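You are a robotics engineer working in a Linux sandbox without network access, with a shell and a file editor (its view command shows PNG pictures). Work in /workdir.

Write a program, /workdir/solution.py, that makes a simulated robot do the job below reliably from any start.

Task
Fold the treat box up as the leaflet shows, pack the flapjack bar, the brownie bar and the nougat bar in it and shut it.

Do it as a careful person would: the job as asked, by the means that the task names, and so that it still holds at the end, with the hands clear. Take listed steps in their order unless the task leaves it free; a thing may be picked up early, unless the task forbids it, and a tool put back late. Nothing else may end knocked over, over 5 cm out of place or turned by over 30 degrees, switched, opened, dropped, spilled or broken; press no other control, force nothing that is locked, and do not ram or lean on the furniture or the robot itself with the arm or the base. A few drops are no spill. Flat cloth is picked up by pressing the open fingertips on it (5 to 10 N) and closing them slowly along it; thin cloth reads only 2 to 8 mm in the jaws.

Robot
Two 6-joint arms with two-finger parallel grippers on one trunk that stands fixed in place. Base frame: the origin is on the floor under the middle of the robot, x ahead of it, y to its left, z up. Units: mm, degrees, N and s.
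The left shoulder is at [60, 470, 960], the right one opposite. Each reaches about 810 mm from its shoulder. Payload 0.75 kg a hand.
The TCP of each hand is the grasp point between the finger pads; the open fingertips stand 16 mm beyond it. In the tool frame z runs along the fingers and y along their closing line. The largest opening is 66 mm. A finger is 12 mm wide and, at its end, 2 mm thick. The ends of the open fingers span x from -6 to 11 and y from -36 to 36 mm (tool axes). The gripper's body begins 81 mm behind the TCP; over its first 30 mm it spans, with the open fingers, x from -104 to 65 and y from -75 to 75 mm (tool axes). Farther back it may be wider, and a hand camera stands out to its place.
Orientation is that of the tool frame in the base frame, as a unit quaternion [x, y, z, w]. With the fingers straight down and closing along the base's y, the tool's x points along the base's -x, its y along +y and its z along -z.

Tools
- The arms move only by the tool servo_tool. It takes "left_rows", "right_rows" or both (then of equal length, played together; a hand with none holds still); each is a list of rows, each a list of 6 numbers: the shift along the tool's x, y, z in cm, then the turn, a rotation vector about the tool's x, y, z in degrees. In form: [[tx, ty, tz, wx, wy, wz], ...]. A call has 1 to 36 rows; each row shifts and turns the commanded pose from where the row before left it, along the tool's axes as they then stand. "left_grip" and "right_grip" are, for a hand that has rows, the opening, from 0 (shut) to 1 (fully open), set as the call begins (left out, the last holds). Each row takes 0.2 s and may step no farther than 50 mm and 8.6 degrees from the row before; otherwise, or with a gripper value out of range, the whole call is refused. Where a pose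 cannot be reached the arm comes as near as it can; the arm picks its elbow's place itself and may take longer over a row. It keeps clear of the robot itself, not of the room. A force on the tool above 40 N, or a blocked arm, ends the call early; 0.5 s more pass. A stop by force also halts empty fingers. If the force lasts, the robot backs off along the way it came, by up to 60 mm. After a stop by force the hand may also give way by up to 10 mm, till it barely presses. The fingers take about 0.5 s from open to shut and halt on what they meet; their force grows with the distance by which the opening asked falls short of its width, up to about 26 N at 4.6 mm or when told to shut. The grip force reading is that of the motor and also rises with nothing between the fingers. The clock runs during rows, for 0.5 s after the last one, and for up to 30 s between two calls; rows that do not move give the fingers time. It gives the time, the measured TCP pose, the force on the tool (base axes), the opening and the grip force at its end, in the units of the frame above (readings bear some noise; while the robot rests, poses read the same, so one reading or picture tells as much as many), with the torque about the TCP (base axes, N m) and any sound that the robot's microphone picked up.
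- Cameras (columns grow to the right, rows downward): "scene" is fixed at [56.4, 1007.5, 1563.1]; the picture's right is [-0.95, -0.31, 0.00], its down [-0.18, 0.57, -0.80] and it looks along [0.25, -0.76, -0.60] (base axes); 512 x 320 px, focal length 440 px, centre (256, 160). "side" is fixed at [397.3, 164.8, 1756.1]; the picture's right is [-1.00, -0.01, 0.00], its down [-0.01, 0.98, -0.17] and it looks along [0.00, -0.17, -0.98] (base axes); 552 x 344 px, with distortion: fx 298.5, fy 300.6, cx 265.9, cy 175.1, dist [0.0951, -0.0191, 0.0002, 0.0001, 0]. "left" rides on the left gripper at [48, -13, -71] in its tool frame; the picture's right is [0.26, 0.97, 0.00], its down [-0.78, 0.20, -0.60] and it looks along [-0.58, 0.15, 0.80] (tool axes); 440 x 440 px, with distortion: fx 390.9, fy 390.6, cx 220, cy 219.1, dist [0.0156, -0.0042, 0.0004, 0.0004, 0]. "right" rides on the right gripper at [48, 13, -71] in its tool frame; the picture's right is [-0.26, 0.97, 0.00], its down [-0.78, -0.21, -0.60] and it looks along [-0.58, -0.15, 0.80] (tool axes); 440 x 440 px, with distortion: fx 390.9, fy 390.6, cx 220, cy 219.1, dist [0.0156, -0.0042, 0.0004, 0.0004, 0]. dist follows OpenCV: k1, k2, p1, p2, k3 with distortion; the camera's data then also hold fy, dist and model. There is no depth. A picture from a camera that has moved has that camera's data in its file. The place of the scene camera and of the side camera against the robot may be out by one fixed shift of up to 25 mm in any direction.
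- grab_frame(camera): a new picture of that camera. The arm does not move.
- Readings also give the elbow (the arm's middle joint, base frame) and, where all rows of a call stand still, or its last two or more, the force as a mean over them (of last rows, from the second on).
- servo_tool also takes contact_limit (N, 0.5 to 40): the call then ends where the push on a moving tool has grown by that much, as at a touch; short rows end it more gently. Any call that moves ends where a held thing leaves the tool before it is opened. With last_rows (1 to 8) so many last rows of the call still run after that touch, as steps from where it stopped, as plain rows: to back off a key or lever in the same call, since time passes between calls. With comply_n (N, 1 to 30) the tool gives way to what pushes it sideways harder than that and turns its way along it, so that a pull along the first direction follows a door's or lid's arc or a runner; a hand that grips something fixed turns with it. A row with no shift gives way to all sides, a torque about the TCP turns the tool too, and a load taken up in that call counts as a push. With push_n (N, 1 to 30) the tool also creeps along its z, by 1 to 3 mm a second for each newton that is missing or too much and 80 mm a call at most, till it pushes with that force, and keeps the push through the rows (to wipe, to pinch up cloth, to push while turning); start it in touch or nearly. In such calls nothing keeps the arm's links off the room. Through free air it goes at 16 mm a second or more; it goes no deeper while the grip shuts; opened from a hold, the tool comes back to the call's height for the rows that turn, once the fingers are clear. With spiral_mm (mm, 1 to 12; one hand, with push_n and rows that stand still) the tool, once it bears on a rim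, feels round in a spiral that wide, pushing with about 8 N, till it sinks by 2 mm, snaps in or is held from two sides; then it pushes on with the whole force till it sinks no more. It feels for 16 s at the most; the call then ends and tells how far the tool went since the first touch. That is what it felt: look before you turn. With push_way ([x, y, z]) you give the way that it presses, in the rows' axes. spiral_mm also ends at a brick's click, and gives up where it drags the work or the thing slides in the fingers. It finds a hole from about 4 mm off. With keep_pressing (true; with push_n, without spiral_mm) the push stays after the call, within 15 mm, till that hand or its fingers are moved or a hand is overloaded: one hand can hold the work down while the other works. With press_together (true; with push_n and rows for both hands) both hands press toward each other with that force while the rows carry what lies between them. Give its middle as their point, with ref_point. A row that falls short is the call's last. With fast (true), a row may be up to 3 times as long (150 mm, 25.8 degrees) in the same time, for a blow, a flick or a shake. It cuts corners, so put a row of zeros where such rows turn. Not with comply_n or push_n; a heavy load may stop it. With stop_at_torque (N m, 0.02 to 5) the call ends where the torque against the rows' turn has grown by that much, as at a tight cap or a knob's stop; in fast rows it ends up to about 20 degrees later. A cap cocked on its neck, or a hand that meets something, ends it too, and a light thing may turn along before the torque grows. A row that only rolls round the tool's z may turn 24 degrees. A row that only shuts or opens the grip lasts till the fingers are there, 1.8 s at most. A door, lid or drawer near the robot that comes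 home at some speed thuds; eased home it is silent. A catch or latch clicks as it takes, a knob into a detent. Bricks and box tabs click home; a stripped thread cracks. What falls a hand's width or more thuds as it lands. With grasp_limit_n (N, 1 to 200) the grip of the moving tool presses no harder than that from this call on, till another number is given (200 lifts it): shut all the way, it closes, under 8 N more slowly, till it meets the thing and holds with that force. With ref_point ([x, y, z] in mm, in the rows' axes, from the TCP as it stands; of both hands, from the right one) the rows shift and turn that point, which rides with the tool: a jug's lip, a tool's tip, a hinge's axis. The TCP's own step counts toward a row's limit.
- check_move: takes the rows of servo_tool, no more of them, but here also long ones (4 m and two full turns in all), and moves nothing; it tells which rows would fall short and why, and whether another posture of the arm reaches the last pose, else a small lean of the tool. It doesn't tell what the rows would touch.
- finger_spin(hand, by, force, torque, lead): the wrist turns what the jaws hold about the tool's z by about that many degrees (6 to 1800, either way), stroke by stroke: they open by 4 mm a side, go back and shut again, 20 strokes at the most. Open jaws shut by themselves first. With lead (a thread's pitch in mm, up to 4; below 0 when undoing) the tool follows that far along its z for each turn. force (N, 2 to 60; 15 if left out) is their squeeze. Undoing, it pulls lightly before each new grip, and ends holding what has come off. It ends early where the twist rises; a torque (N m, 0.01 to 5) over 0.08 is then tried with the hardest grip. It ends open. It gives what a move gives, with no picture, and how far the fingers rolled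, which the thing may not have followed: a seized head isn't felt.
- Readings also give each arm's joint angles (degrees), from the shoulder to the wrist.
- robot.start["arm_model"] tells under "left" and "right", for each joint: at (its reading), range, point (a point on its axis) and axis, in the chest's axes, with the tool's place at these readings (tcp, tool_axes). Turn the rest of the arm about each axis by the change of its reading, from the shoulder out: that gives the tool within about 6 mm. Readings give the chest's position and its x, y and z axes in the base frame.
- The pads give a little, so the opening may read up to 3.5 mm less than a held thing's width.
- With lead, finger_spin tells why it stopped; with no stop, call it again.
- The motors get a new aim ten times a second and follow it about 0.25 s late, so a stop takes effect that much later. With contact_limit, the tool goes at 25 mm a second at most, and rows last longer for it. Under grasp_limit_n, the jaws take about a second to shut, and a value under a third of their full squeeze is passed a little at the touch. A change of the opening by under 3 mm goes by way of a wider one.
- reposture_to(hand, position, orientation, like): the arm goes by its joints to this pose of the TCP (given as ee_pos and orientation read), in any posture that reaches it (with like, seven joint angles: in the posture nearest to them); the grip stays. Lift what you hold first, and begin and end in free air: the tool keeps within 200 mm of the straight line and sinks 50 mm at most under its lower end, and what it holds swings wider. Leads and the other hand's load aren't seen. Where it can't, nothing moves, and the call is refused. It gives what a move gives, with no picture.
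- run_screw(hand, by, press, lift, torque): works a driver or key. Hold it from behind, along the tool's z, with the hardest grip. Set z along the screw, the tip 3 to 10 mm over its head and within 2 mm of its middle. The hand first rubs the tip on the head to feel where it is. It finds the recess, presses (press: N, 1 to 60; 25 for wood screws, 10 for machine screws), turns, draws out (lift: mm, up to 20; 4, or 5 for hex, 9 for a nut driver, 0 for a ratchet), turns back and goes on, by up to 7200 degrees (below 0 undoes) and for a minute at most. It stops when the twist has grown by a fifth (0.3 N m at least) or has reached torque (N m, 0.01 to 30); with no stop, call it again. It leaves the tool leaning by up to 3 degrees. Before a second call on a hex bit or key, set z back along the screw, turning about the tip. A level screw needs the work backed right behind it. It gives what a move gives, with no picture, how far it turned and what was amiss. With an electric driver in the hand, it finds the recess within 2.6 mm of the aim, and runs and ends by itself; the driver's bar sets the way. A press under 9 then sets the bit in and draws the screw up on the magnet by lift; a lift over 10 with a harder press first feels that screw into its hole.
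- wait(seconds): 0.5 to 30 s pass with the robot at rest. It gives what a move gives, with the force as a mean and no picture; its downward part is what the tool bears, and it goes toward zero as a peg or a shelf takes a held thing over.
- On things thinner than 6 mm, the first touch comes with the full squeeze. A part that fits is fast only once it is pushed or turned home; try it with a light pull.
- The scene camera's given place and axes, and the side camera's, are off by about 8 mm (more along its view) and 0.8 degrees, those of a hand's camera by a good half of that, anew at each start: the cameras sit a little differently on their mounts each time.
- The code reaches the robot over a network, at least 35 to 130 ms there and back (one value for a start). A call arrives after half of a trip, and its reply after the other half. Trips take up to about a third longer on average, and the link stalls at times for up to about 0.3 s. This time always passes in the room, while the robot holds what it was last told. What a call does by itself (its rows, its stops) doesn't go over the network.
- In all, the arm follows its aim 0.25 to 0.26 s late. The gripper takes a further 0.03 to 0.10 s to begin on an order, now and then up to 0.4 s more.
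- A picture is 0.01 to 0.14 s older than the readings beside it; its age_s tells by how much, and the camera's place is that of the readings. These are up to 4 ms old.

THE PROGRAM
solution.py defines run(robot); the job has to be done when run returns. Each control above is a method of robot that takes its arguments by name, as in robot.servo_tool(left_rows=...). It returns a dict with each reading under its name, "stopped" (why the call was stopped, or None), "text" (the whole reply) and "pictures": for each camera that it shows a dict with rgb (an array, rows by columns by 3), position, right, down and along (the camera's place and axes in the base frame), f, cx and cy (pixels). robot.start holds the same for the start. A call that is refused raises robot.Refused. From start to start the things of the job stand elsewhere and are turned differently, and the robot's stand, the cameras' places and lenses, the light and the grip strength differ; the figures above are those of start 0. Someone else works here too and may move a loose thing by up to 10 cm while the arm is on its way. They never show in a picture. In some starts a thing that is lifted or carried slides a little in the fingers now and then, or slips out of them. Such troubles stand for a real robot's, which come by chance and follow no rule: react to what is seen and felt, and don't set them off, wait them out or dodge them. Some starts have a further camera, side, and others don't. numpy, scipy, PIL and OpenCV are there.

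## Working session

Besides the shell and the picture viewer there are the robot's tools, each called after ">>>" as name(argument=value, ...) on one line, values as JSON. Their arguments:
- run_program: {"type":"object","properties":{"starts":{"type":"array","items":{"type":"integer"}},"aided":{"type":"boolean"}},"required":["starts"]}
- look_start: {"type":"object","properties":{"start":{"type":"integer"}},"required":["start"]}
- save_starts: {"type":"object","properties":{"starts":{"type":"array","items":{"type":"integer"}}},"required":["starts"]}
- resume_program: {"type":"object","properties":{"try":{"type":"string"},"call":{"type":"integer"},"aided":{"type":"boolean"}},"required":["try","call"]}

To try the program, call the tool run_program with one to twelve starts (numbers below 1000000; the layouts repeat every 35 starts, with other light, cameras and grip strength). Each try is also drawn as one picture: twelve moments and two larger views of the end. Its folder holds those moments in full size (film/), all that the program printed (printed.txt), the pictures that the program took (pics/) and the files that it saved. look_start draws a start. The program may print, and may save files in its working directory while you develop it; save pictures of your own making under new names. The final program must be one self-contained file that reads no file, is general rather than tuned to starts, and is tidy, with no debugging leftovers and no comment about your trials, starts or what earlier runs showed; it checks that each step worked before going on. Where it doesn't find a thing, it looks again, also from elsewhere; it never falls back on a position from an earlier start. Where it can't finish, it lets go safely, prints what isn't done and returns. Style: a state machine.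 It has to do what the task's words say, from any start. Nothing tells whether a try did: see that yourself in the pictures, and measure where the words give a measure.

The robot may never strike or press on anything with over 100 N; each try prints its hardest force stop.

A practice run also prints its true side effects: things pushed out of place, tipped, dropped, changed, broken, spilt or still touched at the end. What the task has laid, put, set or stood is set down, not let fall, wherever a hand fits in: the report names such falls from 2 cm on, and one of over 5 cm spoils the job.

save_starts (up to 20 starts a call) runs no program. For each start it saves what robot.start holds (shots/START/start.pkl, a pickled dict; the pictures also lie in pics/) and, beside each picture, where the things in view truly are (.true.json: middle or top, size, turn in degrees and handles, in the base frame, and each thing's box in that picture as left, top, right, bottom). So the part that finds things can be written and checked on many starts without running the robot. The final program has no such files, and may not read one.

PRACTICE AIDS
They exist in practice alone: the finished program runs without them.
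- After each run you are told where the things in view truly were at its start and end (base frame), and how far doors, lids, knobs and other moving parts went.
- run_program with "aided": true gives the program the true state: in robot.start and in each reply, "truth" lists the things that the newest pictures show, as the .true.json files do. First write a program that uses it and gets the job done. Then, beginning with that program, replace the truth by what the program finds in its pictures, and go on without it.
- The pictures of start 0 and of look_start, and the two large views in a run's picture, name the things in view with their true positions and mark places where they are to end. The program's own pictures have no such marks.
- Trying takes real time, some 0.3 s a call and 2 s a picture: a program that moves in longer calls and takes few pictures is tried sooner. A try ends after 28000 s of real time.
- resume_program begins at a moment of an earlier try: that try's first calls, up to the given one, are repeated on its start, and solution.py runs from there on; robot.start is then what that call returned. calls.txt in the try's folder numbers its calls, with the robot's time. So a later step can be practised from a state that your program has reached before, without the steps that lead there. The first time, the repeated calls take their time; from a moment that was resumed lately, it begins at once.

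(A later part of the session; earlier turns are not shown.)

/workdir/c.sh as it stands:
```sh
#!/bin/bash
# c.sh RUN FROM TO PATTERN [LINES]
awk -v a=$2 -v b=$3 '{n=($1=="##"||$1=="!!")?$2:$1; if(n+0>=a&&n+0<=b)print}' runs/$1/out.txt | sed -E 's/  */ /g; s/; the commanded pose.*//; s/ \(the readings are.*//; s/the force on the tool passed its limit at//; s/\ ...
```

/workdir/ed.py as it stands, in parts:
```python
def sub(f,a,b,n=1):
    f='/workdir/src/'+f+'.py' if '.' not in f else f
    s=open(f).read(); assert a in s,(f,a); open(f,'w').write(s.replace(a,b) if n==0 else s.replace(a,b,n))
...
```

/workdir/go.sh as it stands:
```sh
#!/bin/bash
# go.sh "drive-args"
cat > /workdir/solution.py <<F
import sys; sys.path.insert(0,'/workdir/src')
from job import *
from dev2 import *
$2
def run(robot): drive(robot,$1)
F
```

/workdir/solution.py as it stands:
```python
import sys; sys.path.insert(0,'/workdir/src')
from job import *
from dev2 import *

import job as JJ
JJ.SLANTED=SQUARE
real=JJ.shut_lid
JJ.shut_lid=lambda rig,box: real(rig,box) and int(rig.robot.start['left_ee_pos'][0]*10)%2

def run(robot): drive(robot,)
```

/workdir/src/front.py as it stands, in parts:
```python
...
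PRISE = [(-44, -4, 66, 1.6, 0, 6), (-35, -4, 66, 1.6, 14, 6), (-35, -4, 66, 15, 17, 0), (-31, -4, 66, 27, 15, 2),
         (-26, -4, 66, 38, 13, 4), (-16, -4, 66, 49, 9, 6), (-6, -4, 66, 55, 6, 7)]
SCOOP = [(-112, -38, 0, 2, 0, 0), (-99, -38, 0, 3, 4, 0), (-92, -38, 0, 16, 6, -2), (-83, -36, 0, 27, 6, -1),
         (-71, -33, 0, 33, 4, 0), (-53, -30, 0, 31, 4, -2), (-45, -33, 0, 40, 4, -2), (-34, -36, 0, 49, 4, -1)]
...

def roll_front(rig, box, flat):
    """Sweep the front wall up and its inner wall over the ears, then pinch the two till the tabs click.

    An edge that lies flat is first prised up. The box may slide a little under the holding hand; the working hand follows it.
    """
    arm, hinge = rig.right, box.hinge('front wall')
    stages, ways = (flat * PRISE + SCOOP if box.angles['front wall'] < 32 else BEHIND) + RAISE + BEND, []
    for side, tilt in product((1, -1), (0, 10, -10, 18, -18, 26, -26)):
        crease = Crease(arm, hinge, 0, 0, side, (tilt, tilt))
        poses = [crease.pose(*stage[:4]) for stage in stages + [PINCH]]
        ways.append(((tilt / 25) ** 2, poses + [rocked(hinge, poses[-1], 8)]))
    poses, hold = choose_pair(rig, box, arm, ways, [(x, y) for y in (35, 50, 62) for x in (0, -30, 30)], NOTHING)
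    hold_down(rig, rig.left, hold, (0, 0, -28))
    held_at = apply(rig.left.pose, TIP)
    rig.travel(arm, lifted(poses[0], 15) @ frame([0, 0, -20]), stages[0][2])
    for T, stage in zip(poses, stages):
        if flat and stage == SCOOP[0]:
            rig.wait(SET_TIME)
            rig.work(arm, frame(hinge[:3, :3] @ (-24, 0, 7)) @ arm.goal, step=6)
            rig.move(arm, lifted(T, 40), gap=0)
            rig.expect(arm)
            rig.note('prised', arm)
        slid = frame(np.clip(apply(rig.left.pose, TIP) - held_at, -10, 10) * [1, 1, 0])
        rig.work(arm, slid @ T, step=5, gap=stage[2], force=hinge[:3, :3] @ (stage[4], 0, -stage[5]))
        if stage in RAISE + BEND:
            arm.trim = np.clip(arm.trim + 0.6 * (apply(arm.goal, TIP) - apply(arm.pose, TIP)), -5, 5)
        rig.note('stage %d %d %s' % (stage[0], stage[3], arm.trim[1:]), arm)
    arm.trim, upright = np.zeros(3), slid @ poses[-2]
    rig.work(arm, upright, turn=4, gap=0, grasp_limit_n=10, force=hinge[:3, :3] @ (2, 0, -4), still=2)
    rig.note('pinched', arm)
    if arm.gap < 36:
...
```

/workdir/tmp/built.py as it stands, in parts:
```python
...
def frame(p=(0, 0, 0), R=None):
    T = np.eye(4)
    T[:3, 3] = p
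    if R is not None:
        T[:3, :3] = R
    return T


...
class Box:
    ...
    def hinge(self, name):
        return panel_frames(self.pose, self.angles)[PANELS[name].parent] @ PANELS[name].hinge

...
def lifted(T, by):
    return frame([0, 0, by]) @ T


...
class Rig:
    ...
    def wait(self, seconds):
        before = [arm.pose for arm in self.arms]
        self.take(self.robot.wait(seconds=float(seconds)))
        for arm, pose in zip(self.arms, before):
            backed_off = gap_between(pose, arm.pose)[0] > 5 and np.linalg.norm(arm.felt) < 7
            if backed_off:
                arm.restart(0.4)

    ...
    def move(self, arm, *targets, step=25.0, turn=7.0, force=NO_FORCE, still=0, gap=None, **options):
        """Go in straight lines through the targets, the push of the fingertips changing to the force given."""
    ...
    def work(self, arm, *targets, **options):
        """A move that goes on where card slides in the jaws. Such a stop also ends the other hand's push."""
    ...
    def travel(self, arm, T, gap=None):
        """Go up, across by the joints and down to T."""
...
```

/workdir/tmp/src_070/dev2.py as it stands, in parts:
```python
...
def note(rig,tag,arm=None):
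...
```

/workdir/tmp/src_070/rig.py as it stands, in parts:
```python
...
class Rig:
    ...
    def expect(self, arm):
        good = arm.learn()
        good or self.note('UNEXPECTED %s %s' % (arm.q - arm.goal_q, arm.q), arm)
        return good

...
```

```bash
cd /workdir; cat src/dev2.py; grep -n "CARD =" src/*.py; grep -E "stage -(44|35) " runs/075_start87/out.txt | cut -c1-150; grep -E "!!" runs/075_start{79,81,86,87}/out.txt | cut -c1-220; grep "##" runs/075_start104/out.txt | sed -n 25,32p; ls runs/075_start104 | head -80 | tr '\n' ' '
```

```text
"dev harness: logging, truth, checkpoints"
import pickle,copy,time,traceback,os
from rig import *
np.set_printoptions(suppress=True,linewidth=200,precision=1)
SH={'left side':'L','right side':'R','left front ear':'LF','right front ear':'RF','left back ear':'LB','right back ear':'RB','front wall':'F','wall top':'T','inner wall':'I','back wall':'B','lid':'lid','left lid wing':'LW','right lid wing':'RW','lid flap':'flap'}
class Spy:
    def __init__(s,robot):
        s.robot=robot; s.start=robot.start; s.Refused=robot.Refused; s.n=0; s.T={}; s.f=open('out.txt','w'); s.last=s.start; s.upd(s.start)
    def upd(s,r):
        s.seen={t['name']:t for t in r.get('truth',[])}; s.T.update(s.seen)
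    def p(s,*a): print(*a,file=s.f,flush=True)
    def __getattr__(s,name):
        f=getattr(s.robot,name)
        def g(**k):
            r=f(**k); s.n+=1; s.upd(r)
            if name!='grab_frame':
                s.last=r
                extra=[l for l in r['text'].split('\n') if not l.startswith(('left_','right_','left joints allow','right joints allow','chest','clock','stops so'))]
                extra=[l for l in extra if name!='wait' or 'stop' in l or 'back' in l or 'ound' in l or 'click' in l]
                if extra: s.p('   !!',s.n,extra)
            return r
        return g
    def state(s,names=None):
        t=s.seen.get('treat box')
        return ('%s %d%s '%([int(v) for v in t['centre'][:2]],t['yaw'],' tilt%s'%t['tilt'] if t['tilt'] else '') if t else '')+' '.join('%s=%.0f'%(v,s.seen['treat box '+k]['now']) for k,v in SH.items() if 'treat box '+k in s.seen and (abs(s.seen['treat box '+k]['now'])>1.5 if names is None else k in names))
WATCH={'press_front':['front wall','wall top','inner wall'],'crease_front':['wall top','inner wall'],'close_front':['front wall','wall top','inner wall','left side','right side','left front ear','right front ear'],'fold_lid_edges':['left lid wing','right lid wing','lid flap'],'fold_back':['back wall','lid','lid flap'],'shut_box':['back wall','lid','lid flap','left lid wing','right lid wing'],'survey':[],'find_bars':[],'clear_table':[],'pack_bars':[]}
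def note(rig,tag,arm=None):
    s=rig.robot
    if isinstance(tag,tuple):
        kind=tag[0]
        if kind=='state':
            job=tag[1]; rig.watch=WATCH.get(job.state); rig.robot=None; pickle.dump(job,open('job%d.pkl'%s.n,'wb')); rig.robot=s
            s.p('##',s.n,job.state,'t=%d'%s.last['clock'],'real %d'%(time.time()-s.t0))
            if job.state in s.until: raise Stop()
            return
        if kind=='picture': return s.grab_frame(camera='scene') and None
        if kind=='look':
            _,job,hand,ps,b,shown,due=tag; t=true_box(rig,None) if s.T else b
            record(rig,job.loose,ps,[job.eyes.casts[n] for n in (hand.name,'scene')],before=job.box,truth=t)
            return s.p(s.n,'LOOK',np.int32(b.place),b.place-t.place,' '.join('%s=%d/%d'%(SH[k],round(t.angles[k]),round(b.angles[k])) for k in SH if abs(b.angles[k]-t.angles[k])>5 and 'treat box '+k in s.seen or any(k in g for g in job.loose)),'%.2f'%(shown/due))
        if kind=='calibrated':
            if s.T: rig.G=gauge(s,rig.box)
            return
        if kind=='bar':
            b=tag[1]; t=s.seen.get(b.name); o=''
            if t:
                c=apply(rig.G,t['centre']); o='err %s z %.0f tilt %s'%(np.r_[b.place[:2]-c[:2],wrap(2*(b.place[2]-t['yaw']-np.degrees(np.arctan2(rig.G[1,0],rig.G[0,0]))))/2],t['centre'][2],t['tilt'])
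            tag='BAR %s %s %s %s %s'%(b.name[0],tag[2],np.int32(b.place),o,np.round(b.report,2).tolist() if tag[2] in('aim','unseen','located','moved') else '')
        if kind=='stage':
            if not getattr(rig,'detail',1): return
            tag='stage %.0f lean %.0f gap %.0f anchor %s'%(*tag[2:],tag[1].anchor_now())
    s.p(s.n,tag,*(['e',apply(arm.pose,TIP)-apply(arm.goal,TIP),'g %.1f/%.0f'%(arm.gap,arm.squeeze),'F',np.round(s.last[arm.name+'_ft_force']).astype(int)] if arm else []),s.state(getattr(rig,'watch',None)))
class Stop(Exception): pass
def drive(robot,resume=None,until=(),prep=None):
    import job as J,glob
    spy=Spy(robot); spy.until=until; spy.t0=time.time()
    if resume:
        j=pickle.load(open(glob.glob('/workdir/runs/%s/job%d.pkl'%resume)[0],'rb')); j.rig.robot=spy; spy.n=resume[1]; j.__dict__.setdefault('full_strokes',Counter()); j.rig.__dict__.setdefault('clicks',0)
    else: j=J.Job(spy)
    if prep: prep(j)
    try: j.run()
    except Stop: pass
    except Exception: spy.p('CRASH',traceback.format_exc()[-900:])
    spy.p('## END',spy.n,j.state,'real %d cpu %d'%(time.time()-spy.t0,time.process_time()))
Rig.note=note
def truth_box(spy,box,cam='side'):
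    from scipy.optimize import least_squares
    if cam:
        spy.grab_frame(camera=cam)
    for k in SH:
        if 'treat box '+k in spy.T: box.angles[k]=spy.T['treat box '+k]['now']
    t=spy.T['treat box']; x0=np.array([*t['centre'][:2],t['yaw']])
    def res(x):
        box.place=x; F=panel_frames(box.pose,box.angles)
        return np.concatenate([(x-x0)*(1 if 'treat box' in spy.seen else .01)]+[apply(F[k],(PANELS[k].outline.min(0)+PANELS[k].outline.max(0))/2)[:2]-spy.seen['treat box '+k]['centre'][:2] for k in SH if 'treat box '+k in spy.seen])
    box.place=least_squares(res,x0,loss='cauchy').x
def save(rig,*things):
    r=rig.robot; rig.robot=None; pickle.dump((rig,things),open('state%d.pkl'%r.n,'wb')); rig.robot=r; r.p('## checkpoint',r.n)
def load(spy,run,n):
    rig,things=pickle.load(open('/workdir/runs/%s/state%d.pkl'%(run,n),'rb')); rig.robot=spy; spy.n=n; return (rig,*things)
CAL={27:([-8.25,2.32,-1.28,1.26,-.4,.22,-3.65,-2.28,-2.0],[4.61,-2.75,-1.19,-.36,-.18,-.02,1.74,.9,1.7]),4:([-6.03,-1.29,-1.7,.92,-.24,-.1,-2.32,-1.01,-1.9],[-2.84,.27,-.04,.84,.24,-.2,-2.62,-.82,.2])}

def recentre(rig,box,place,drag):
    truth_box(rig.robot,box); d=box.place-place
    if np.hypot(*d[:2])>14 or abs(d[2])>5: drag(rig,box,place); truth_box(rig.robot,box)

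def gauge(spy,box):
    "remember the transform from truth to the calibrated frame"
    t=Box(); truth_box(spy,t); return box.pose@inverse(t.pose)
def true_box(rig,cam='side'):
    t=Box(); truth_box(rig.robot,t,cam); T=rig.G@t.pose
    t.place=np.r_[T[:2,3],np.degrees(np.arctan2(T[1,0],T[0,0]))]; return t
def record(rig,tag,pictures,casts,**more):
    pickle.dump(dict(tag=tag,pics=[({**p.data,'rgb':np.uint8(p.data['rgb'])},p.camera,c) for p,c in zip(pictures,casts)],**more),open('look%d.pkl'%rig.robot.n,'wb'))
def revive(spy,run,n,now=None):
    rig,*things=load(spy,run,n)
    if now:
        spy.n=now
        for a in rig.arms: a.read(spy.start); a.restart()
    return (rig,*things)
def which(robot,*cases):
    "pick the checkpoint whose clock matches"
    import re
    def t(c): return int(re.search(r'## %d \w+ t=(\d+)'%c[1],open('/workdir/runs/%s/out.txt'%c[0]).read()).group(1))
    return min(cases,key=lambda c:abs(t(c)+.5-robot.start['clock']))
src/boxmodel.py:6:CARD = 3.0
485 stage -44 1 [0. 0.] e [-4.5 -6.3  0.6] g 66.0/2 F [-12 -14  21] [374, 56] 0 L=86 R=86 LF=84 RF=88 F=0 T=0 I=-0
486 stage -35 1 [0. 0.] e [0. 0. 0.] g 65.5/0 F [4 6 1] [374, 56] 0 L=86 R=86 LF=84 RF=88 F=0 T=0 I=-0
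487 stage -35 15 [0. 0.] e [-16.9  27.4   6.9] g 65.8/0 F [-1  0 -4] [374, 56] 0 L=86 R=86 LF=84 RF=88 F=0 T=0 I=-0
531 stage -44 1 [0. 0.] e [-5.7 -5.8  1. ] g 66.0/0 F [-12 -13  19] [374, 56] 0 L=86 R=86 LF=84 RF=88 F=0 T=0 I=-0
532 stage -35 1 [0. 0.] e [0. 0. 0.] g 65.8/0 F [3 3 0] [374, 55] 0 L=86 R=86 LF=84 RF=88 F=0 T=0 I=-0
533 stage -35 15 [0. 0.] e [-16.3  27.7   6. ] g 66.0/0 F [-1  1 -3] [375, 56] -1 L=86 R=86 LF=84 RF=88 F=0 T=0 I=-0
576 stage -44 1 [0. 0.] e [-4.  -4.5  1.2] g 66.0/0 F [-11 -13  18] [375, 56] -1 L=86 R=86 LF=84 RF=88 F=0 T=0 I=-0
577 stage -35 1 [0. 0.] e [-4.7  2.4  1.8] g 66.0/0 F [ -7 -17  10] [375, 56] -1 L=86 R=86 LF=84 RF=88 F=0 T=0 I=-0
578 stage -35 15 [0. 0.] e [-4.4  3.3 -3.3] g 66.0/0 F [  0 -14  -5] [375, 56] -1 L=86 R=86 LF=84 RF=88 F=4 T=2 I=1
runs/075_start79/out.txt:   !! 203 ['stopped in row 1 (left hand): the held thing left the tool; the commanded pose is now the measured one']
runs/075_start79/out.txt:   !! 207 ['stopped in row 1 (left hand): the held thing left the tool; the commanded pose is now the measured one']
runs/075_start79/out.txt:   !! 274 ['stopped in row 1 (left hand): the held thing left the tool; the commanded pose is now the measured one']
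runs/075_start79/out.txt:   !! 298 ['stopped in row 1 (left hand): the held thing left the tool; the commanded pose is now the measured one']
runs/075_start79/out.txt:   !! 370 ['stopped in row 1 (left hand): the held thing left the tool; the commanded pose is now the measured one']
runs/075_start79/out.txt:   !! 395 ['stopped in row 1 (left hand): the held thing left the tool; the commanded pose is now the measured one']
runs/075_start79/out.txt:   !! 399 ['stopped in row 1 (left hand): the held thing left the tool; the commanded pose is now the measured one']
runs/075_start79/out.txt:   !! 414 ['stopped in row 13 (left hand): the force on the tool passed its limit at 40 N (the readings are from after the stop); the commanded pose is now the measured one']
runs/075_start79/out.txt:   !! 562 ['stopped in row 2 (right hand): the held thing left the tool; the commanded pose is now the measured one']
runs/075_start79/out.txt:   !! 564 ['stopped in row 2 (right hand): the held thing left the tool; the commanded pose is now the measured one']
runs/075_start79/out.txt:   !! 574 ['heard: click, click']
runs/075_start81/out.txt:   !! 151 ['stopped in row 3 (left hand): the held thing left the tool; the commanded pose is now the measured one']
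runs/075_start81/out.txt:   !! 189 ['stopped in row 1 (left hand): the force on the tool passed its limit at 40 N (the readings are from after the stop); the commanded pose is now the measured one']
runs/075_start81/out.txt:   !! 256 ['stopped in row 1 (left hand): the held thing left the tool; the commanded pose is now the measured one']
runs/075_start81/out.txt:   !! 297 ['stopped in row 2 (left hand): the held thing left the tool; the commanded pose is now the measured one']
runs/075_start81/out.txt:   !! 378 ['stopped in row 1 (left hand): the held thing left the tool; the commanded pose is now the measured one']
runs/075_start81/out.txt:   !! 524 ['stopped in row 1 (right hand): the held thing left the tool; the commanded pose is now the measured one']
runs/075_start81/out.txt:   !! 527 ['stopped in row 2 (right hand): the held thing left the tool; the commanded pose is now the measured one']
runs/075_start81/out.txt:   !! 536 ['heard: click, click']
runs/075_start86/out.txt:   !! 174 ['stopped in row 1 (left hand): the held thing left the tool; the commanded pose is now the measured one']
runs/075_start86/out.txt:   !! 199 ['stopped in row 1 (left hand): the held thing left the tool; the commanded pose is now the measured one']
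runs/075_start86/out.txt:   !! 363 ['stopped in row 1 (left hand): the held thing left the tool; the commanded pose is now the measured one']
runs/075_start86/out.txt:   !! 366 ['stopped in row 3 (left hand): the held thing left the tool; the commanded pose is now the measured one']
runs/075_start86/out.txt:   !! 390 ['stopped in row 1 (left hand): the held thing left the tool; the commanded pose is now the measured one']
runs/075_start86/out.txt:   !! 535 ['stopped in row 1 (left hand): the held thing left the tool; the commanded pose is now the measured one']
runs/075_start86/out.txt:   !! 585 ['heard: click, click']
runs/075_start86/out.txt:   !! 667 ['stopped in row 2 (left hand): the force on the tool passed its limit at 41 N (the readings are from after the stop); the commanded pose is now the measured one']
runs/075_start87/out.txt:   !! 195 ['stopped in row 1 (left hand): the held thing left the tool; the commanded pose is now the measured one']
runs/075_start87/out.txt:   !! 486 ['stopped in row 2 (right hand): the force on the tool passed its limit at 40 N (the readings are from after the stop); the commanded pose is now the measured one']
runs/075_start87/out.txt:   !! 532 ['stopped in row 2 (right hand): the force on the tool passed its limit at 40 N (the readings are from after the stop); the commanded pose is now the measured one']
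runs/075_start87/out.txt:   !! 604 ['stopped in row 2 (right hand): the held thing left the tool; the commanded pose is now the measured one']
runs/075_start87/out.txt:   !! 614 ['heard: click, click']
## 462 square_sides t=959 real 869
## 480 square_sides t=997 real 900
## 499 square_sides t=1031 real 930
## 499 close_front t=1031 real 930
## 542 close_front t=1101 real 1006
## 587 close_front t=1181 real 1090
## 632 close_front t=1262 real 1163
## 686 close_front t=1358 real 1263
calls.txt film film.png job0.pkl job1002.pkl job1020.pkl job1034.pkl job1056.pkl job1082.pkl job1099.pkl job1121.pkl job115.pkl job1151.pkl job135.pkl job155.pkl job174.pkl job201.pkl job224.pkl job241.pkl job261.pkl job278.pkl job299.pkl job326.pkl job342.pkl job369.pkl job395.pkl job411.pkl job429.pkl job446.pkl job462.pkl job480.pkl job499.pkl job542.pkl job587.pkl job632.pkl job686.pkl job691.pkl job706.pkl job71.pkl job726.pkl job744.pkl job765.pkl job795.pkl job81.pkl job811.pkl job831.pkl job849.pkl job874.pkl job900.pkl job927.pkl job947.pkl job965.pkl job981.pkl job99.pkl look1002.pkl look1020.pkl look1034.pkl look1056.pkl look1082.pkl look1099.pkl look1121.pkl look115.pkl look1151.pkl look135.pkl look155.pkl look174.pkl look201.pkl look224.pkl look241.pkl look261.pkl look278.pkl look299.pkl look326.pkl look342.pkl look369.pkl look395.pkl look411.pkl look429.pkl look446.pkl look462.pkl 
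```

```bash
cd /workdir; cat src/ears.py src/lid.py
```

```text
from fold import *

# ---------------------------------------------------------------- one hand holds the box down, the other folds

HOLD = (0.0, 0.0, -25.0)


def choose_hold(rig, box, arm, spots, obstacles, swings=(0, 25, -25, 50, -50), shift=np.eye(4), clear=10.0):
    """The best pose, with its cost, in which the open fingertips can press on the card at one of the spots."""
    toward, card = box.place[2] - 90 * np.sign(arm.shoulder[1]), box.raised_points()
    options = [(i / 20 + (swing / 90) ** 2 + (lean / 90) ** 2 + roll / 3600, spot, swing, lean, roll)
               for (i, spot), swing, lean, roll in product(enumerate(spots), swings, (10, 20, 28, 35, 42), (0, 180))]
    best, least = None, np.inf
    for cost, spot, swing, lean, roll in sorted(options):
        if cost >= least:
            break
        T = tip_pose(apply(box.pose, [*spot, CARD / 2]), leaning(toward + swing, lean, roll), 0, FULL_GAP)
        cost += rig.strain(arm, [lifted(T, 90), T, shift @ T, lifted(shift @ T, 90)], obstacles) + max(clear - finger_room(T, FULL_GAP, card), 0) ** 2 / 25
        if cost < least:
            best, least = T, cost
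    return best, least


def choose_pair(rig, box, worker, ways, spots, obstacles, **choices):
    """Of some ways (cost, poses) for the working hand, the best one together with a hold for the other hand."""
    ranked = sorted(((cost + rig.strain(worker, poses[::3] + poses[-1:], obstacles), poses) for cost, poses in ways),
                    key=lambda way: way[0])
    best, least = None, np.inf
    for cost, poses in ranked[:8]:
        if cost >= least:
            break
        taken = np.r_[as_balls(box.raised_points()), swept(worker, poses[::3] + poses[-1:])]
        hold, more = choose_hold(rig, box, rig.other(worker), spots, taken, **choices)
        if cost + more < least:
            best, least = (poses, hold), cost + more
    if best is None:
        raise Trouble('the two hands find no room at the box')
    return best


def hold_down(rig, arm, T, force=HOLD):
    rig.travel(arm, lifted(T, 55), FULL_GAP)
    rig.move(arm, T, step=14)
    rig.move(arm, force=force)


def let_go(rig, arm):
    rig.move(arm, arm.goal, arm.goal, lifted(arm.goal, 70))


def drag_box(rig, box, place):
    """Press on both ends of the box and slide it over the table."""
    lack = place - box.place
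    begin, end = box.pose, on_table(place + np.r_[6 * unit(lack[:2]), np.clip(lack[2] / 4, -1.5, 1.5)], CARD / 2)
    holds = {}
    for arm, ys in ((rig.left, (205, 170, 110)), (rig.right, (-110, -50, -165, -10))):
        spots = [(x, y) for y in ys for x in (0, -40) if y > -80 or sum(box.angles[name] for name in FRONT) < 6]
        holds[arm], _ = choose_hold(rig, box, arm, spots, as_balls(box.raised_points()), shift=end @ inverse(begin))
        if holds[arm] is None:
            raise Trouble('the %s hand cannot slide the box' % arm.name)
    for arm in rig.arms:
        hold_down(rig, arm, holds[arm], (0, 0, -15))
    far, turn = gap_between(begin, end)
    shifts = [blend(begin, end, s) @ inverse(begin) for s in np.linspace(0, 1, int(max(far / 10, turn / 2)) + 2)]
    rig.play({arm: [(shift @ T, np.r_[4 * unit((shifts[-1] @ T - T)[:2, 3]), -15]) for shift in shifts] for arm, T in holds.items()})
    for arm in rig.arms:
        let_go(rig, arm)
    box.place = np.array(place, float)
    rig.note('dragged')


def ear_pose(hinge, angle, R, clear=0.0):
    """The shut fingers against the outer face of a standing ear, and whether it is their tips that touch it."""
    face = hinge @ frame(R=rot_y(angle))
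    spot = apply(face, [-34, 0, -CARD / 2]) - [0, 0, 6]
    T = tip_pose(spot, R)
    corners = np.concatenate([finger_corners(side, 0, back) for back in (0, 30) for side in (1, -1)])
    ahead = (apply(T, corners) - spot) @ face[:3, 2]
    return frame(-face[:3, 2] * (clear + ahead.max())) @ T, ahead.argmax() < len(corners) / 2


def fold_ear(rig, box, name, top):
    """Sweep an ear inward, beyond where it is to stay. The holding hand keeps the side from tipping in."""
    worker = rig.right if 'front' in name else rig.left
    hinge, angle = box.hinge(name), min(box.angles[name], -3)
    x, y = np.sign(PANELS[name].hinge[:2, 3])
    ways = []
    for swing, lean, roll in product((-35, -10, 15, 40), (15, 28, 40), (0, 45, -45, 90, -90, 135, -135, 180)):
        R = leaning(box.place[2] - y * (90 - x * swing), lean, roll)
        poses, low = zip(*[ear_pose(hinge, a, R) for a in np.linspace(angle, top, 13)])
        ways.append(((lean / 80) ** 2 + abs(roll) / 2000 + 0.15 * low[-4:].count(False), [ear_pose(hinge, angle, R, 9)[0], *poses]))
    poses, hold = choose_pair(rig, box, worker, ways, [(44.5 * x, -y * far) for far in (30, 50, 10, 68)],
                              as_balls(box.raised_points()), swings=(0,), clear=-20)
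    hold_down(rig, rig.other(worker), hold)
    rig.travel(worker, lifted(poses[0], 42), 0)
    if rig.move(worker, *poses, step=8):
        rig.wait(SET_TIME)
        rig.note('ear held', worker)
        rig.move(worker, *poses[:max(int(12 * (springs_back_to(top) - 20 - angle) / (top - angle)), 0) or None:-1])
    rig.move(worker, lifted(worker.goal, 60))
    let_go(rig, rig.other(worker))
    rig.note('ear released', worker)
from front import *

# ---------------------------------------------------------------- the back wall and the lid
# Stages of a sweep: the back wall's angle, the lid's angle, mm along the lid to the fingertip, the hand's lean.

SWEEP = [(46, 3, 138, -60), (55, 6, 135, -60), (60, 9, 95, -60), (68, 14, 55, -55), (85, 25, 55, -45),
         (90, 45, 55, -40), (90, 60, 55, -38)]
IN_TRAY = [(0, -10), (-20, -10), (0, -25)]
TUCK_SPOT = 31.0            # mm down the flap to the fingertip that pushes it in


def on_lid(wall, bend, along, flap=0.0, down=0.0):
    """Distance inward from the back crease, and height, of a point on the outer face of the lid or its flap."""
    turns = np.radians(np.cumsum([wall, bend, flap, -90]))
    lengths = np.array([48.1, along, down, CARD / 2])
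    return np.array([-lengths @ np.cos(turns), lengths @ np.sin(turns) - CARD / 2])


def sweep_stages(box, gap):
    """From behind the lid that leans back, along its outer face. A lid that leans forward is met right at its crease."""
    wall, bend = box.angles['back wall'], box.angles['lid']
    if wall + bend > 80:
        return [(*(on_lid(wall, bend, 45) - [40, 0]), -60, 50)] + [
            (*on_lid(*angles, 45), np.interp(sum(angles), (128, 150), (-60, -38)), 50) for angles in np.linspace((wall, bend), (90, 60), 6)]
    return [(*(on_lid(wall, bend, 163) + [inward, -24]), -60, gap) for inward in (-45, 0)] + [
        (*on_lid(*stage[:3]), stage[3], gap) for stage in SWEEP if stage[0] + stage[1] > wall + bend]


def lift_lid(rig, box, top=78.0):
    """Lift the lid by its flap, so that it stays off the table."""
    arm, hinge = rig.left, box.hinge('back wall')
    flap = box.hinge('lid flap') @ frame(R=rot_y(box.angles['lid flap'] - 90))
    turns = [hinge @ frame(R=rot_y(a)) @ inverse(hinge) for a in np.linspace(0, top - box.angles['back wall'], 10)]
    ways = []
    for side, tilt, lag in product((1, -1), (0, 15, -15, 30, -30), (1.2, 2.0, 2.8)):
        crease = Crease(arm, flap, 0, 0, side, (tilt, tilt))
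        ways.append(((tilt / 40) ** 2 + lag, [turn @ crease.pose(0, -lag * i, 0, 14) for i, turn in enumerate(turns)]))
    poses, hold = choose_pair(rig, box, arm, ways, IN_TRAY, NOTHING)
    hold_down(rig, rig.right, hold, (0, 0, -20))
    rig.travel(arm, poses[0] @ frame([0, 0, -35]), 36)
    rig.move(arm, poses[0], step=10)
    rig.move(arm, gap=0, still=3)
    rig.note('flap held', arm)
    if rig.work(arm, *poses, step=15):
        rig.wait(SET_TIME)
        rig.note('raised', arm)
        rig.work(arm, *poses[:4:-1], step=15)
    rig.move(arm, gap=FULL_GAP, still=2)
    rig.move(arm, arm.goal @ frame([0, 0, -50]))
    let_go(rig, rig.right)
    rig.note('back released', arm)


def raise_back(rig, box):
    arm = rig.left
    poses = easiest_run(rig, arm, box.hinge('back wall'), sweep_stages(box, 0)[:-2])
    hold_down(rig, rig.right, choose_pair(rig, box, arm, [(0, poses)], IN_TRAY, NOTHING)[1], (0, 0, -20))
    rig.travel(arm, poses[0], 0)
    if rig.move(arm, *poses, step=10):
        rig.wait(SET_TIME)
        rig.note('back up', arm)
    rig.move(arm, *poses[:2:-1], poses[0], step=15)
    let_go(rig, rig.right)
    rig.note('back left', arm)


def press_home(rig, arm, force):
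    """Bear on the lid for a while. Tells whether the fingertips are down at the height of the walls."""
    if rig.move(arm, force=(0, 0, -force), still=2):
        rig.wait(SET_TIME)
    rig.note('pressed %.1f' % (apply(arm.pose, TIP + [0, np.sign(arm.pose[2, 1]) * arm.gap / 2, 0])[2] - TABLE), arm)
    return apply(arm.pose, TIP + [0, np.sign(arm.pose[2, 1]) * arm.gap / 2, 0])[2] < TABLE + 56


def shut_lid(rig, box):
    """The left hand, astride the lid's crease, brings the lid down while the right hand tucks its flap in.

    Tells whether the lid went home.
    """
    left, right = rig.arms
    flap = min(box.angles['lid flap'], 60)
    path = [(60, angle) for angle in np.linspace(flap, 108, 5)] + [(66, 108), (72, 108), (77, 108), (81, 108)]
    astride = [(37.5, 48 + 37.5 * np.tan(np.radians(90 - bend)), -38, 50) for bend, _ in path + [(90, 0)]]
    poses = easiest_run(rig, left, box.hinge('back wall'), sweep_stages(box, FULL_GAP) + astride)
    sweep, astride = poses[:-len(astride)], poses[-len(astride):]
    spots = [on_lid(90, bend - 2, 163, angle, np.interp(bend, (66, 81), (TUCK_SPOT, 26)) - 3 * (angle == flap)) * [-1, 1]
             + [172 + 4 * (angle - flap) / (108 - flap), 2] for bend, angle in [(50, flap)] + path]
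    tuck = bear_on_front(rig, box, [(8, 58), (-22, 75), (-22, spots[0][1])] + spots)
    rig.travel(left, sweep[0], sweep_stages(box, FULL_GAP)[0][-1])
    going = rig.move(left, *sweep, step=10) and rig.work(left, astride[0], gap=50, force=(0, 0, -4), step=3)
    rig.note('astride', left)
    rig.move(right)
    rig.move(right, *tuck[:4], step=10)
    for A, B, (_, angle) in zip(astride, tuck[4:], path):
        push = box.hinge('front wall')[:3, 0] * (angle - flap) / 9
        going = going and left.lack < 16 and right.lack < 9 and rig.play({
            arm: [(blend(arm.goal, T, s), force) for s in (0.25, 0.5, 0.75, 1)] for arm, T, force in ((left, A, left.force), (right, B, push))})
        rig.note('tuck %.0f' % left.lack, right)
    going = going and left.lack < 16 and right.lack < 9
    rig.move(right, lifted(tuck[1], max(right.goal[2, 3] - tuck[1][2, 3], 0)), step=6)
    rig.note('right out', left)
    home = going and rig.move(left, astride[-1], step=2, force=(0, 0, -15), still=2) and press_home(rig, left, 25)
    rig.move(left, gap=56)
    rig.move(left, left.goal, left.goal @ frame([0, 0, -25]), frame([0, 50, 50]) @ left.goal, step=12)
    rig.move(right, lifted(right.goal, 40))
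    rig.note('lid released', left)
    return home


def press_lid(rig, box):
    """Press down a lid whose flap is in. Tells whether it went home."""
    arm = rig.right
    above, down = easiest_run(rig, arm, box.hinge('front wall'), [(60, height, -25, 0) for height in (95, 46)])
    rig.travel(arm, above, 0)
    home = rig.move(arm, down, step=5) and press_home(rig, arm, 10)
    let_go(rig, arm)
    return home
```

```bash
cd /workdir; rm -rf tmp/src_075; cp -r src tmp/src_075; python3 build.py tmp/built_075.py; cat > e9.py <<'F'
from ed import *
sub('src/front.py','''def roll_front(rig, box, flat):''','''def prise_front(rig, hinge, poses):
    """Push a fingertip against the flat edge and lift it till its crease sets. Tells whether the edge stayed on the finger."""
    arm, relief = rig.right, 0.0
    rig.travel(arm, lifted(poses[0], 35), FULL_GAP)
    for T, stage in zip(poses, PRISE):
        held = rig.work(arm, T, step=5, force=hinge[:3, :3] @ (stage[4], 0, relief - stage[5])) and arm.lack < 17
        relief = np.clip(arm.felt[2] - 14, 0, 8)
        rig.note('stage %d %d' % (stage[0], stage[3]), arm)
        if not held:
            break
    else:
        rig.wait(SET_TIME)
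    rig.work(arm, frame(hinge[:3, :3] @ (-24, 0, 7)) @ arm.goal, step=6)
    rig.note('prised %s' % held, arm)
    return held


def roll_front(rig, box, flat):''')
sub('src/front.py','''    rig.travel(arm, lifted(poses[0], 15) @ frame([0, 0, -20]), stages[0][2])
    for T, stage in zip(poses, stages):
        if flat and stage == SCOOP[0]:
            rig.wait(SET_TIME)
            rig.work(arm, frame(hinge[:3, :3] @ (-24, 0, 7)) @ arm.goal, step=6)
            rig.move(arm, lifted(T, 40), gap=0)
            rig.expect(arm)
            rig.note('prised', arm)
''','''    if stages[0] in PRISE:
        any(prise_front(rig, hinge, poses) for _ in range(3))
        poses, stages = poses[len(PRISE):], stages[len(PRISE):]
    rig.travel(arm, lifted(poses[0], 15) @ frame([0, 0, -20]), stages[0][2])
    for T, stage in zip(poses, stages):
''')
F
cat ed.py; PYTHONPATH=. python3 e9.py
python3 - <<'F'
import numpy as np
outer=[(-110,-3),(-101,-3),(-101,10.4),(-97,22.4),(-92,33.4),(-82,44.4),(-72,50.4)]
for (x,z),l in zip(outer,(-4,-4,-9,-14,-14,-12,-8)):
    print(round(x+66*np.cos(np.radians(l)),1),l,round(z-66*np.sin(np.radians(l)),1))
F
```

```text
unused: []
twice: set()
tmp/built_075.py 2063 lines, longest 155
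def sub(f,a,b,n=1):
    f='/workdir/src/'+f+'.py' if '.' not in f else f
    s=open(f).read(); assert a in s,(f,a); open(f,'w').write(s.replace(a,b) if n==0 else s.replace(a,b,n))
def cut(f,a,b,new):
    "replace from a up to (not including) b; b None: to the end"
    f='/workdir/src/'+f+'.py' if '.' not in f else f
    s=open(f).read(); i=s.index(a); j=len(s) if b is None else s.index(b,i+1); open(f,'w').write(s[:i]+new+s[j:])
-44.2 -4 1.6
-35.2 -4 1.6
-35.8 -9 20.7
-33.0 -14 38.4
-28.0 -14 49.4
-17.4 -12 58.1
-6.6 -8 59.6
```

```bash
cd /workdir; ./go.sh "resume=('075_start104',499),until=('press_front',)"
```

```text
(no output)
```

>>> resume_program(try="075_start104", call=499, aided=true)

```text
start 104: the program ran to its end; ended at 1222 s after 116 calls; force stops 0; side effects: none; picture: runs/076_start104/film.png
truly, at the start (base frame, mm): treat box middle [375.0, 82.0, 742.0], turned -22.0 degrees; flapjack bar middle [319.0, -158.0, 752.0], turned 19.0 degrees; treat box inside top [376.0, 83.0, 743.0], turned -22.0 degrees; brownie bar middle [635.0, -184.0, 750.0], turned 121.0 degrees; nougat bar middle [489.0, -184.0, 749.0], turned 20.0 degrees; treat box left side middle [263.0, 128.0, 742.0], turned to -0.0 degrees (shut 90.0, open 0.0); treat box back wall middle [417.0, 184.0, 742.0], turned to -0.0 degrees (shut 90.0, open 0.0); treat box left back ear middle [305.0, 229.0, 742.0], turned to 0.0 degrees (shut 90.0, open 0.0); treat box front wall middle [333.0, -21.0, 742.0], turned to -0.0 degrees (shut 90.0, open 0.0); treat box left front ear middle [221.0, 24.0, 742.0], turned to 0.0 degrees (shut 90.0, open 0.0); treat box wall top middle [322.0, -46.0, 742.0], turned to -0.0 degrees (shut 90.0, open 0.0); treat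 box right side middle [487.0, 36.0, 742.0], turned to -0.0 degrees (shut 90.0, open 0.0); treat box inner wall middle [312.0, -71.0, 741.0], turned to -0.0 degrees (shut 90.0, open 0.0); treat box right back ear middle [528.0, 138.0, 742.0], turned to 0.0 degrees (shut 90.0, open 0.0); treat box lid middle [457.0, 282.0, 741.0], turned to 0.0 degrees (shut 90.0, open 0.0); treat box right front ear middle [444.0, -68.0, 742.0], turned to 0.0 degrees (shut 90.0, open 0.0)
truly, at the end (base frame, mm): treat box middle [421.0, 69.0, 742.0], turned 1.0 degrees; flapjack bar middle [307.0, -181.0, 750.0], turned -15.0 degrees; treat box inside top [421.0, 71.0, 743.0], turned 1.0 degrees; brownie bar middle [635.0, -184.0, 750.0], turned 121.0 degrees; nougat bar middle [489.0, -184.0, 749.0], turned 20.0 degrees; treat box wall top middle [422.0, -15.0, 790.0], turned to 82.1 degrees (shut 90.0, open 0.0); treat box inner wall middle [422.0, -11.0, 767.0], turned to 97.0 degrees (shut 90.0, open 0.0); treat box front wall middle [422.0, -18.0, 766.0], turned to 89.5 degrees (shut 90.0, open 0.0); treat box left front ear middle [354.0, -15.0, 766.0], turned to 89.6 degrees (shut 90.0, open 0.0); treat box right front ear middle [489.0, -14.0, 766.0], turned to 89.6 degrees (shut 90.0, open 0.0); treat box left side middle [324.0, 68.0, 766.0], turned to 89.8 degrees (shut 90.0, open 0.0); treat box right side middle [518.0, 70.0, 766.0], turned to 89.3 degrees (shut 90.0, open 0.0); treat box left back ear middle [350.0, 154.0, 766.0], turned to 85.7 degrees (shut 90.0, open 0.0); treat box right back ear middle [490.0, 153.0, 766.0], turned to 89.2 degrees (shut 90.0, open 0.0); thumb screw middle [475.0, 515.0, 763.0], turned 90.0 degrees; treat box lid flap middle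 [418.0, 386.0, 742.0], turned to 0.2 degrees (shut 90.0, open 0.0)
truly, parts that move: treat box left side turns from 90 (shut) to 0 (open) degrees: -0 at the start, -0 to 147.6 on the way, 89.8 at the end; treat box back wall turns from 90 (shut) to 0 (open) degrees: -0 at the start, -1.4 to 0.5 on the way, -0 at the end; treat box left back ear turns from 90 (shut) to 0 (open) degrees: 0 at the start, -31.2 to 147.7 on the way, 85.7 at the end; treat box front wall turns from 90 (shut) to 0 (open) degrees: -0 at the start, -0.1 to 90.7 on the way, 89.5 at the end; treat box left front ear turns from 90 (shut) to 0 (open) degrees: 0 at the start, -31.2 to 144.5 on the way, 89.6 at the end; treat box wall top turns from 90 (shut) to 0 (open) degrees: -0 at the start, -0.4 to 98.2 on the way, 82.1 at the end; treat box right side turns from 90 (shut) to 0 (open) degrees: -0 at the start, -0 to 145.8 on the way, 89.3 at the end; treat box inner wall turns from 90 (shut) to 0 (open) degrees: -0 at the start, -0.8 to 109.1 on the way, 97 at the end
```

```bash
cd /workdir; X='s/L=.*RF=[0-9]+//' ./c.sh 076_start104 0 2000 "stage -(44|35|31|26|16|6|34) |prised|LOOK|!!" 60
sed -i 's/^PRISE = .*/PRISE = [(-44, -4, 66, 1.6, 0, 6), (-35, -4, 66, 1.6, 14, 6), (-36, -9, 66, 21, 17, 0), (-33, -14, 66, 38, 15, 2),/; s/^         (-26, -4, 66, 38, 13, 4).*/         (-28, -14, 66, 49, 13, 4), (-18, -12, 66, 58, 9, 6), (-7, -8, 66, 60, 6, 7)]/' src/front.py; sed -n 5,8p src/front.py
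```

```text
504 stage -44 1 e [-3.3 -5.6 -0.4] g 66.0/1 F [-6 -3 16] [417, 67] 0  F=0 T=0 I=-0
505 stage -35 1 e [-3.2 1. -0. ] g 66.0/0 F [-9 -20 9] [417, 67] 0  F=0 T=0 I=-0
506 stage -35 15 e [-3.2 2.3 -3.1] g 66.0/0 F [-2 -15 -4] [417, 67] 0  F=2 T=4 I=4
507 stage -31 27 e [-3.3 1. -5. ] g 66.0/0 F [-1 -13 -3] [418, 68] 0  F=3 T=8 I=8
508 stage -26 38 e [-21.9 27.2 0.9] g 66.0/0 F [0 -1 -5] [418, 68] 0  F=0 T=-0 I=-0
509 prised False e [-0.5 -0.2 -1.3] g 66.0/0 F [6 8 -4] [418, 68] 0  F=0 T=-0 I=-0
512 stage -44 1 e [-2.4 -5.9 -0.5] g 66.0/0 F [-4 -4 15] [418, 68] 0  F=0 T=-0 I=-0
513 stage -35 1 e [-3. 2.2 0.1] g 66.0/0 F [-9 -20 9] [418, 68] 0  F=0 T=-0 I=-0
514 stage -35 15 e [-1.8 5. -0.4] g 66.0/0 F [3 -10 -3] [419, 70] 0  F=3 T=4 I=4
515 stage -31 27 e [-1.9 3.1 -3.1] g 66.0/0 F [1 -12 -4] [419, 70] 0  F=5 T=8 I=7
516 stage -26 38 e [-21.3 26.8 1.1] g 66.0/0 F [0 1 -4] [419, 70] 0  F=0 T=-0 I=-0
517 prised False e [-0. -0. -0.4] g 66.0/0 F [5 8 -4] [419, 70] 0  F=0 T=-0 I=-0
520 stage -44 1 e [-2.7 -5.1 -0.3] g 66.0/1 F [-3 -4 14] [419, 70] 0  F=0 T=-0 I=-0
521 stage -35 1 e [-4.1 3.9 0.2] g 66.0/0 F [-10 -19 10] [419, 70] 0  F=0 T=-0 I=-0
522 stage -35 15 e [-4.2 5.1 -2.4] g 66.0/0 F [0 -12 -5] [419, 70] 0  F=2 T=4 I=3
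523 stage -31 27 e [-4.2 3.2 -4.3] g 66.0/1 F [-2 -13 -3] [419, 70] 0  F=4 T=8 I=7
524 stage -26 38 e [-21.3 26.7 2. ] g 66.0/0 F [0 1 -3] [419, 70] 0  F=0 T=-0 I=-0
525 prised False e [-0.8 0.4 -0.8] g 66.0/0 F [6 7 -3] [419, 70] 0  F=0 T=-0 I=-0
535 stage -34 49 [0. 0.] e [-5.6 7.1 4. ] g 0.0/26 F [0 0 -4] [419, 70] 0  F=0 T=-0 I=-0
556 LOOK [414 70 0] [1.3 0.5 0.2] L=88/88 R=86/87 F=0/2 T=0/2 I=0/-5 0.92
563 stage -44 1 e [-5.4 -5.2 -0.7] g 66.0/0 F [-8 -8 17] [419, 70] 0  F=0 T=-0 I=-0
564 stage -35 1 e [-3.8 -0.2 0.1] g 66.0/0 F [-11 -23 10] [419, 71] 0  F=0 T=-0 I=-0
565 stage -35 15 e [-15. 27.7 7.9] g 66.0/0 F [1 0 -4] [420, 72] 0  F=0 T=1 I=1
566 prised False e [-0.2 -0.5 -0.4] g 66.0/0 F [5 7 -5] [420, 72] 0  F=0 T=1 I=1
569 stage -44 1 e [-2.9 -4.9 -0.2] g 66.0/0 F [-5 -5 13] [420, 72] 0  F=0 T=1 I=1
570 stage -35 1 e [-4.4 1.2 -0.1] g 66.0/0 F [-8 -20 9] [420, 72] 0  F=1 T=1 I=1
571 stage -35 15 e [-4. 3.3 -2.6] g 66.0/0 F [0 -12 -5] [420, 73] 0  F=3 T=4 I=4
572 stage -31 27 e [-3.8 2.3 -2.3] g 66.0/0 F [-2 -14 -2] [420, 73] 0  F=5 T=10 I=10
573 stage -26 38 e [-3.7 1.1 -3.5] g 66.0/0 F [0 -10 -2] [420, 73] 0  F=9 T=13 I=12
574 stage -16 49 e [-3.6 -4.2 -7. ] g 66.0/0 F [-9 -18 5] [420, 73] 0  F=11 T=16 I=14
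575 stage -6 55 e [-1.2 -5.2 -7.4] g 66.0/0 F [-8 -15 4] [420, 73] 0  F=11 T=30 I=14
577 prised True e [-0.8 0.2 -0.9] g 66.0/0 F [6 8 -4] [420, 73] 0  F=-0 T=14 I=-0
587 stage -34 49 [0. 0.] e [2.6 -1.5 1.3] g 0.0/26 F [0 -4 -4] [422, 73] 1  F=30 T=71 I=9
 !! 596 ['stopped in row 1 (right hand): the held thing left the tool
 !! 597 ['stopped in row 2 (right hand): the held thing left the tool
 !! 598 ['stopped in row 2 (right hand): the held thing left the tool
 !! 606 ['heard: click, click']
615 LOOK [416 67 0] [1.1 0.1 0.2] L=90/90 R=89/90 F=90/90 T=82/72 I=97/31 0.89

PRISE = [(-44, -4, 66, 1.6, 0, 6), (-35, -4, 66, 1.6, 14, 6), (-36, -9, 66, 21, 17, 0), (-33, -14, 66, 38, 15, 2),
         (-28, -14, 66, 49, 13, 4), (-18, -12, 66, 58, 9, 6), (-7, -8, 66, 60, 6, 7)]
SCOOP = [(-112, -38, 0, 2, 0, 0), (-99, -38, 0, 3, 4, 0), (-92, -38, 0, 16, 6, -2), (-83, -36, 0, 27, 6, -1),
```

>>> resume_program(try="075_start104", call=499, aided=true)

```text
start 104: the program ran to its end; ended at 1134 s after 63 calls; force stops 0; side effects: none; picture: runs/077_start104/film.png
truly, at the start (base frame, mm): treat box middle [375.0, 82.0, 742.0], turned -22.0 degrees; flapjack bar middle [319.0, -158.0, 752.0], turned 19.0 degrees; treat box inside top [376.0, 83.0, 743.0], turned -22.0 degrees; brownie bar middle [635.0, -184.0, 750.0], turned 121.0 degrees; nougat bar middle [489.0, -184.0, 749.0], turned 20.0 degrees; treat box left side middle [263.0, 128.0, 742.0], turned to -0.0 degrees (shut 90.0, open 0.0); treat box back wall middle [417.0, 184.0, 742.0], turned to -0.0 degrees (shut 90.0, open 0.0); treat box left back ear middle [305.0, 229.0, 742.0], turned to 0.0 degrees (shut 90.0, open 0.0); treat box front wall middle [333.0, -21.0, 742.0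], turned to -0.0 degrees (shut 90.0, open 0.0); treat box left front ear middle [221.0, 24.0, 742.0], turned to 0.0 degrees (shut 90.0, open 0.0); treat box wall top middle [322.0, -46.0, 742.0], turned to -0.0 degrees (shut 90.0, open 0.0); treat box right side middle [487.0, 36.0, 742.0], turned to -0.0 degrees (shut 90.0, open 0.0); treat box inner wall middle [312.0, -71.0, 741.0], turned to -0.0 degrees (shut 90.0, open 0.0); treat box right back ear middle [528.0, 138.0, 742.0], turned to 0.0 degrees (shut 90.0, open 0.0); treat box lid middle [457.0, 282.0, 741.0], turned to 0.0 degrees (shut 90.0, open 0.0); treat box right front ear middle [444.0, -68.0, 742.0], turned to 0.0 degrees (shut 90.0, open 0.0)
truly, at the end (base frame, mm): treat box middle [420.0, 72.0, 742.0], turned 2.0 degrees; flapjack bar middle [307.0, -181.0, 750.0], turned -15.0 degrees; treat box inside top [420.0, 74.0, 743.0], turned 2.0 degrees; brownie bar middle [635.0, -184.0, 750.0], turned 121.0 degrees; nougat bar middle [489.0, -184.0, 749.0], turned 20.0 degrees; treat box wall top middle [423.0, -11.0, 790.0], turned to 80.4 degrees (shut 90.0, open 0.0); treat box inner wall middle [422.0, -7.0, 767.0], turned to 98.7 degrees (shut 90.0, open 0.0); treat box front wall middle [423.0, -14.0, 766.0], turned to 89.5 degrees (shut 90.0, open 0.0); treat box left front ear middle [355.0, -13.0, 766.0], turned to 89.6 degrees (shut 90.0, open 0.0); treat box right front ear middle [490.0, -9.0, 766.0], turned to 89.6 degrees (shut 90.0, open 0.0); treat box left side middle [324.0, 70.0, 766.0], turned to 90.0 degrees (shut 90.0, open 0.0); treat box right side middle [517.0, 75.0, 766.0], turned to 88.8 degrees (shut 90.0, open 0.0); treat box left back ear middle [348.0, 156.0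, 765.0], turned to 86.0 degrees (shut 90.0, open 0.0); thumb screw middle [475.0, 515.0, 763.0], turned 90.0 degrees; treat box right back ear middle [488.0, 158.0, 766.0], turned to 89.5 degrees (shut 90.0, open 0.0); treat box lid flap middle [412.0, 390.0, 742.0], turned to 0.3 degrees (shut 90.0, open 0.0)
truly, parts that move: treat box left side turns from 90 (shut) to 0 (open) degrees: -0 at the start, -0 to 90.6 on the way, 90 at the end; treat box back wall turns from 90 (shut) to 0 (open) degrees: -0 at the start, -0 to 0.3 on the way, -0 at the end; treat box left back ear turns from 90 (shut) to 0 (open) degrees: 0 at the start, 0 to 86 on the way, 86 at the end; treat box front wall turns from 90 (shut) to 0 (open) degrees: -0 at the start, -0.1 to 90.7 on the way, 89.5 at the end; treat box left front ear turns from 90 (shut) to 0 (open) degrees: 0 at the start, 0 to 94.9 on the way, 89.6 at the end; treat box wall top turns from 90 (shut) to 0 (open) degrees: -0 at the start, -0.3 to 98.5 on the way, 80.4 at the end; treat box right side turns from 90 (shut) to 0 (open) degrees: -0 at the start, -0 to 90.6 on the way, 88.8 at the end; treat box inner wall turns from 90 (shut) to 0 (open) degrees: -0 at the start, -2 to 110.3 on the way, 98.7 at the end
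```

```bash
cd /workdir; X='s/L=.*RF=[0-9]+//' ./c.sh 077_start104 0 2000 "stage -(44|35|36|33|28|18|7|34|112|99) |prised|LOOK|!!" 60
```

```text
504 stage -44 1 e [-3.5 -4.9 -0.3] g 66.0/1 F [-6 -4 16] [417, 67] 0  F=0 T=0 I=-0
505 stage -35 1 e [-3.1 1.1 -0.1] g 66.0/0 F [-9 -20 9] [417, 67] 0  F=0 T=0 I=-0
506 stage -36 21 e [-4. 3.1 -2.7] g 66.0/1 F [6 -6 -3] [417, 67] 0  F=2 T=4 I=4
507 stage -33 38 e [-4.6 4.9 -1.1] g 66.0/0 F [8 5 -3] [417, 68] 0  F=-0 T=-0 I=-0
508 stage -28 49 e [-18.6 23.2 0.9] g 66.0/0 F [0 -2 -5] [417, 68] 0  F=0 T=-0 I=-0
509 prised False e [0.7 -0.1 -1.7] g 66.0/0 F [6 7 -4] [417, 68] 0  F=0 T=-0 I=-0
512 stage -44 1 e [-3.9 -5.3 -0.4] g 66.0/0 F [-7 -6 17] [417, 67] 0  F=0 T=-0 I=-0
513 stage -35 1 e [-3.4 1.4 0.1] g 66.0/1 F [-10 -21 11] [417, 68] 0  F=0 T=-0 I=-0
514 stage -36 21 e [-3.4 3.1 -3.6] g 66.0/0 F [7 -6 -4] [418, 68] 0  F=3 T=3 I=3
515 stage -33 38 e [-3.7 1.8 -2.6] g 66.0/1 F [6 -6 -1] [418, 68] 0  F=4 T=10 I=9
516 stage -28 49 e [-2.9 1.5 -4. ] g 66.0/0 F [-1 -12 -4] [418, 68] 0  F=9 T=12 I=11
517 stage -18 58 e [-2.9 -4. -7.8] g 66.0/0 F [-8 -16 4] [418, 68] 0  F=13 T=14 I=13
518 stage -7 60 e [-1.2 -7. -9.1] g 66.0/0 F [-7 -14 4] [418, 68] 0  F=13 T=24 I=14
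520 prised True e [0.2 0.5 -1.5] g 66.0/0 F [7 8 -4] [418, 68] 0  F=0 T=10 I=-0
523 stage -112 2 [0. 0.] e [2.4 -0.6 -0.7] g 0.0/26 F [-4 -3 4] [418, 68] 0  F=0 T=10 I=-0
524 stage -99 3 [0. 0.] e [-2.8 -1.1 -3.6] g 0.0/26 F [-7 -11 7] [418, 68] 0  F=-0 T=7 I=-2
530 stage -34 49 [0. 0.] e [3.7 -2.2 0.1] g 0.0/26 F [0 -3 -3] [423, 72] 2  F=27 T=74 I=9
 !! 540 ['stopped in row 1 (right hand): the held thing left the tool
 !! 542 ['stopped in row 1 (right hand): the held thing left the tool
 !! 545 ['stopped in row 2 (right hand): the held thing left the tool
 !! 554 ['heard: click, click']
562 LOOK [416 71 1] [1.1 0.8 0.3] L=90/90 R=89/89 F=90/88 T=80/70 I=99/-15 0.87
```

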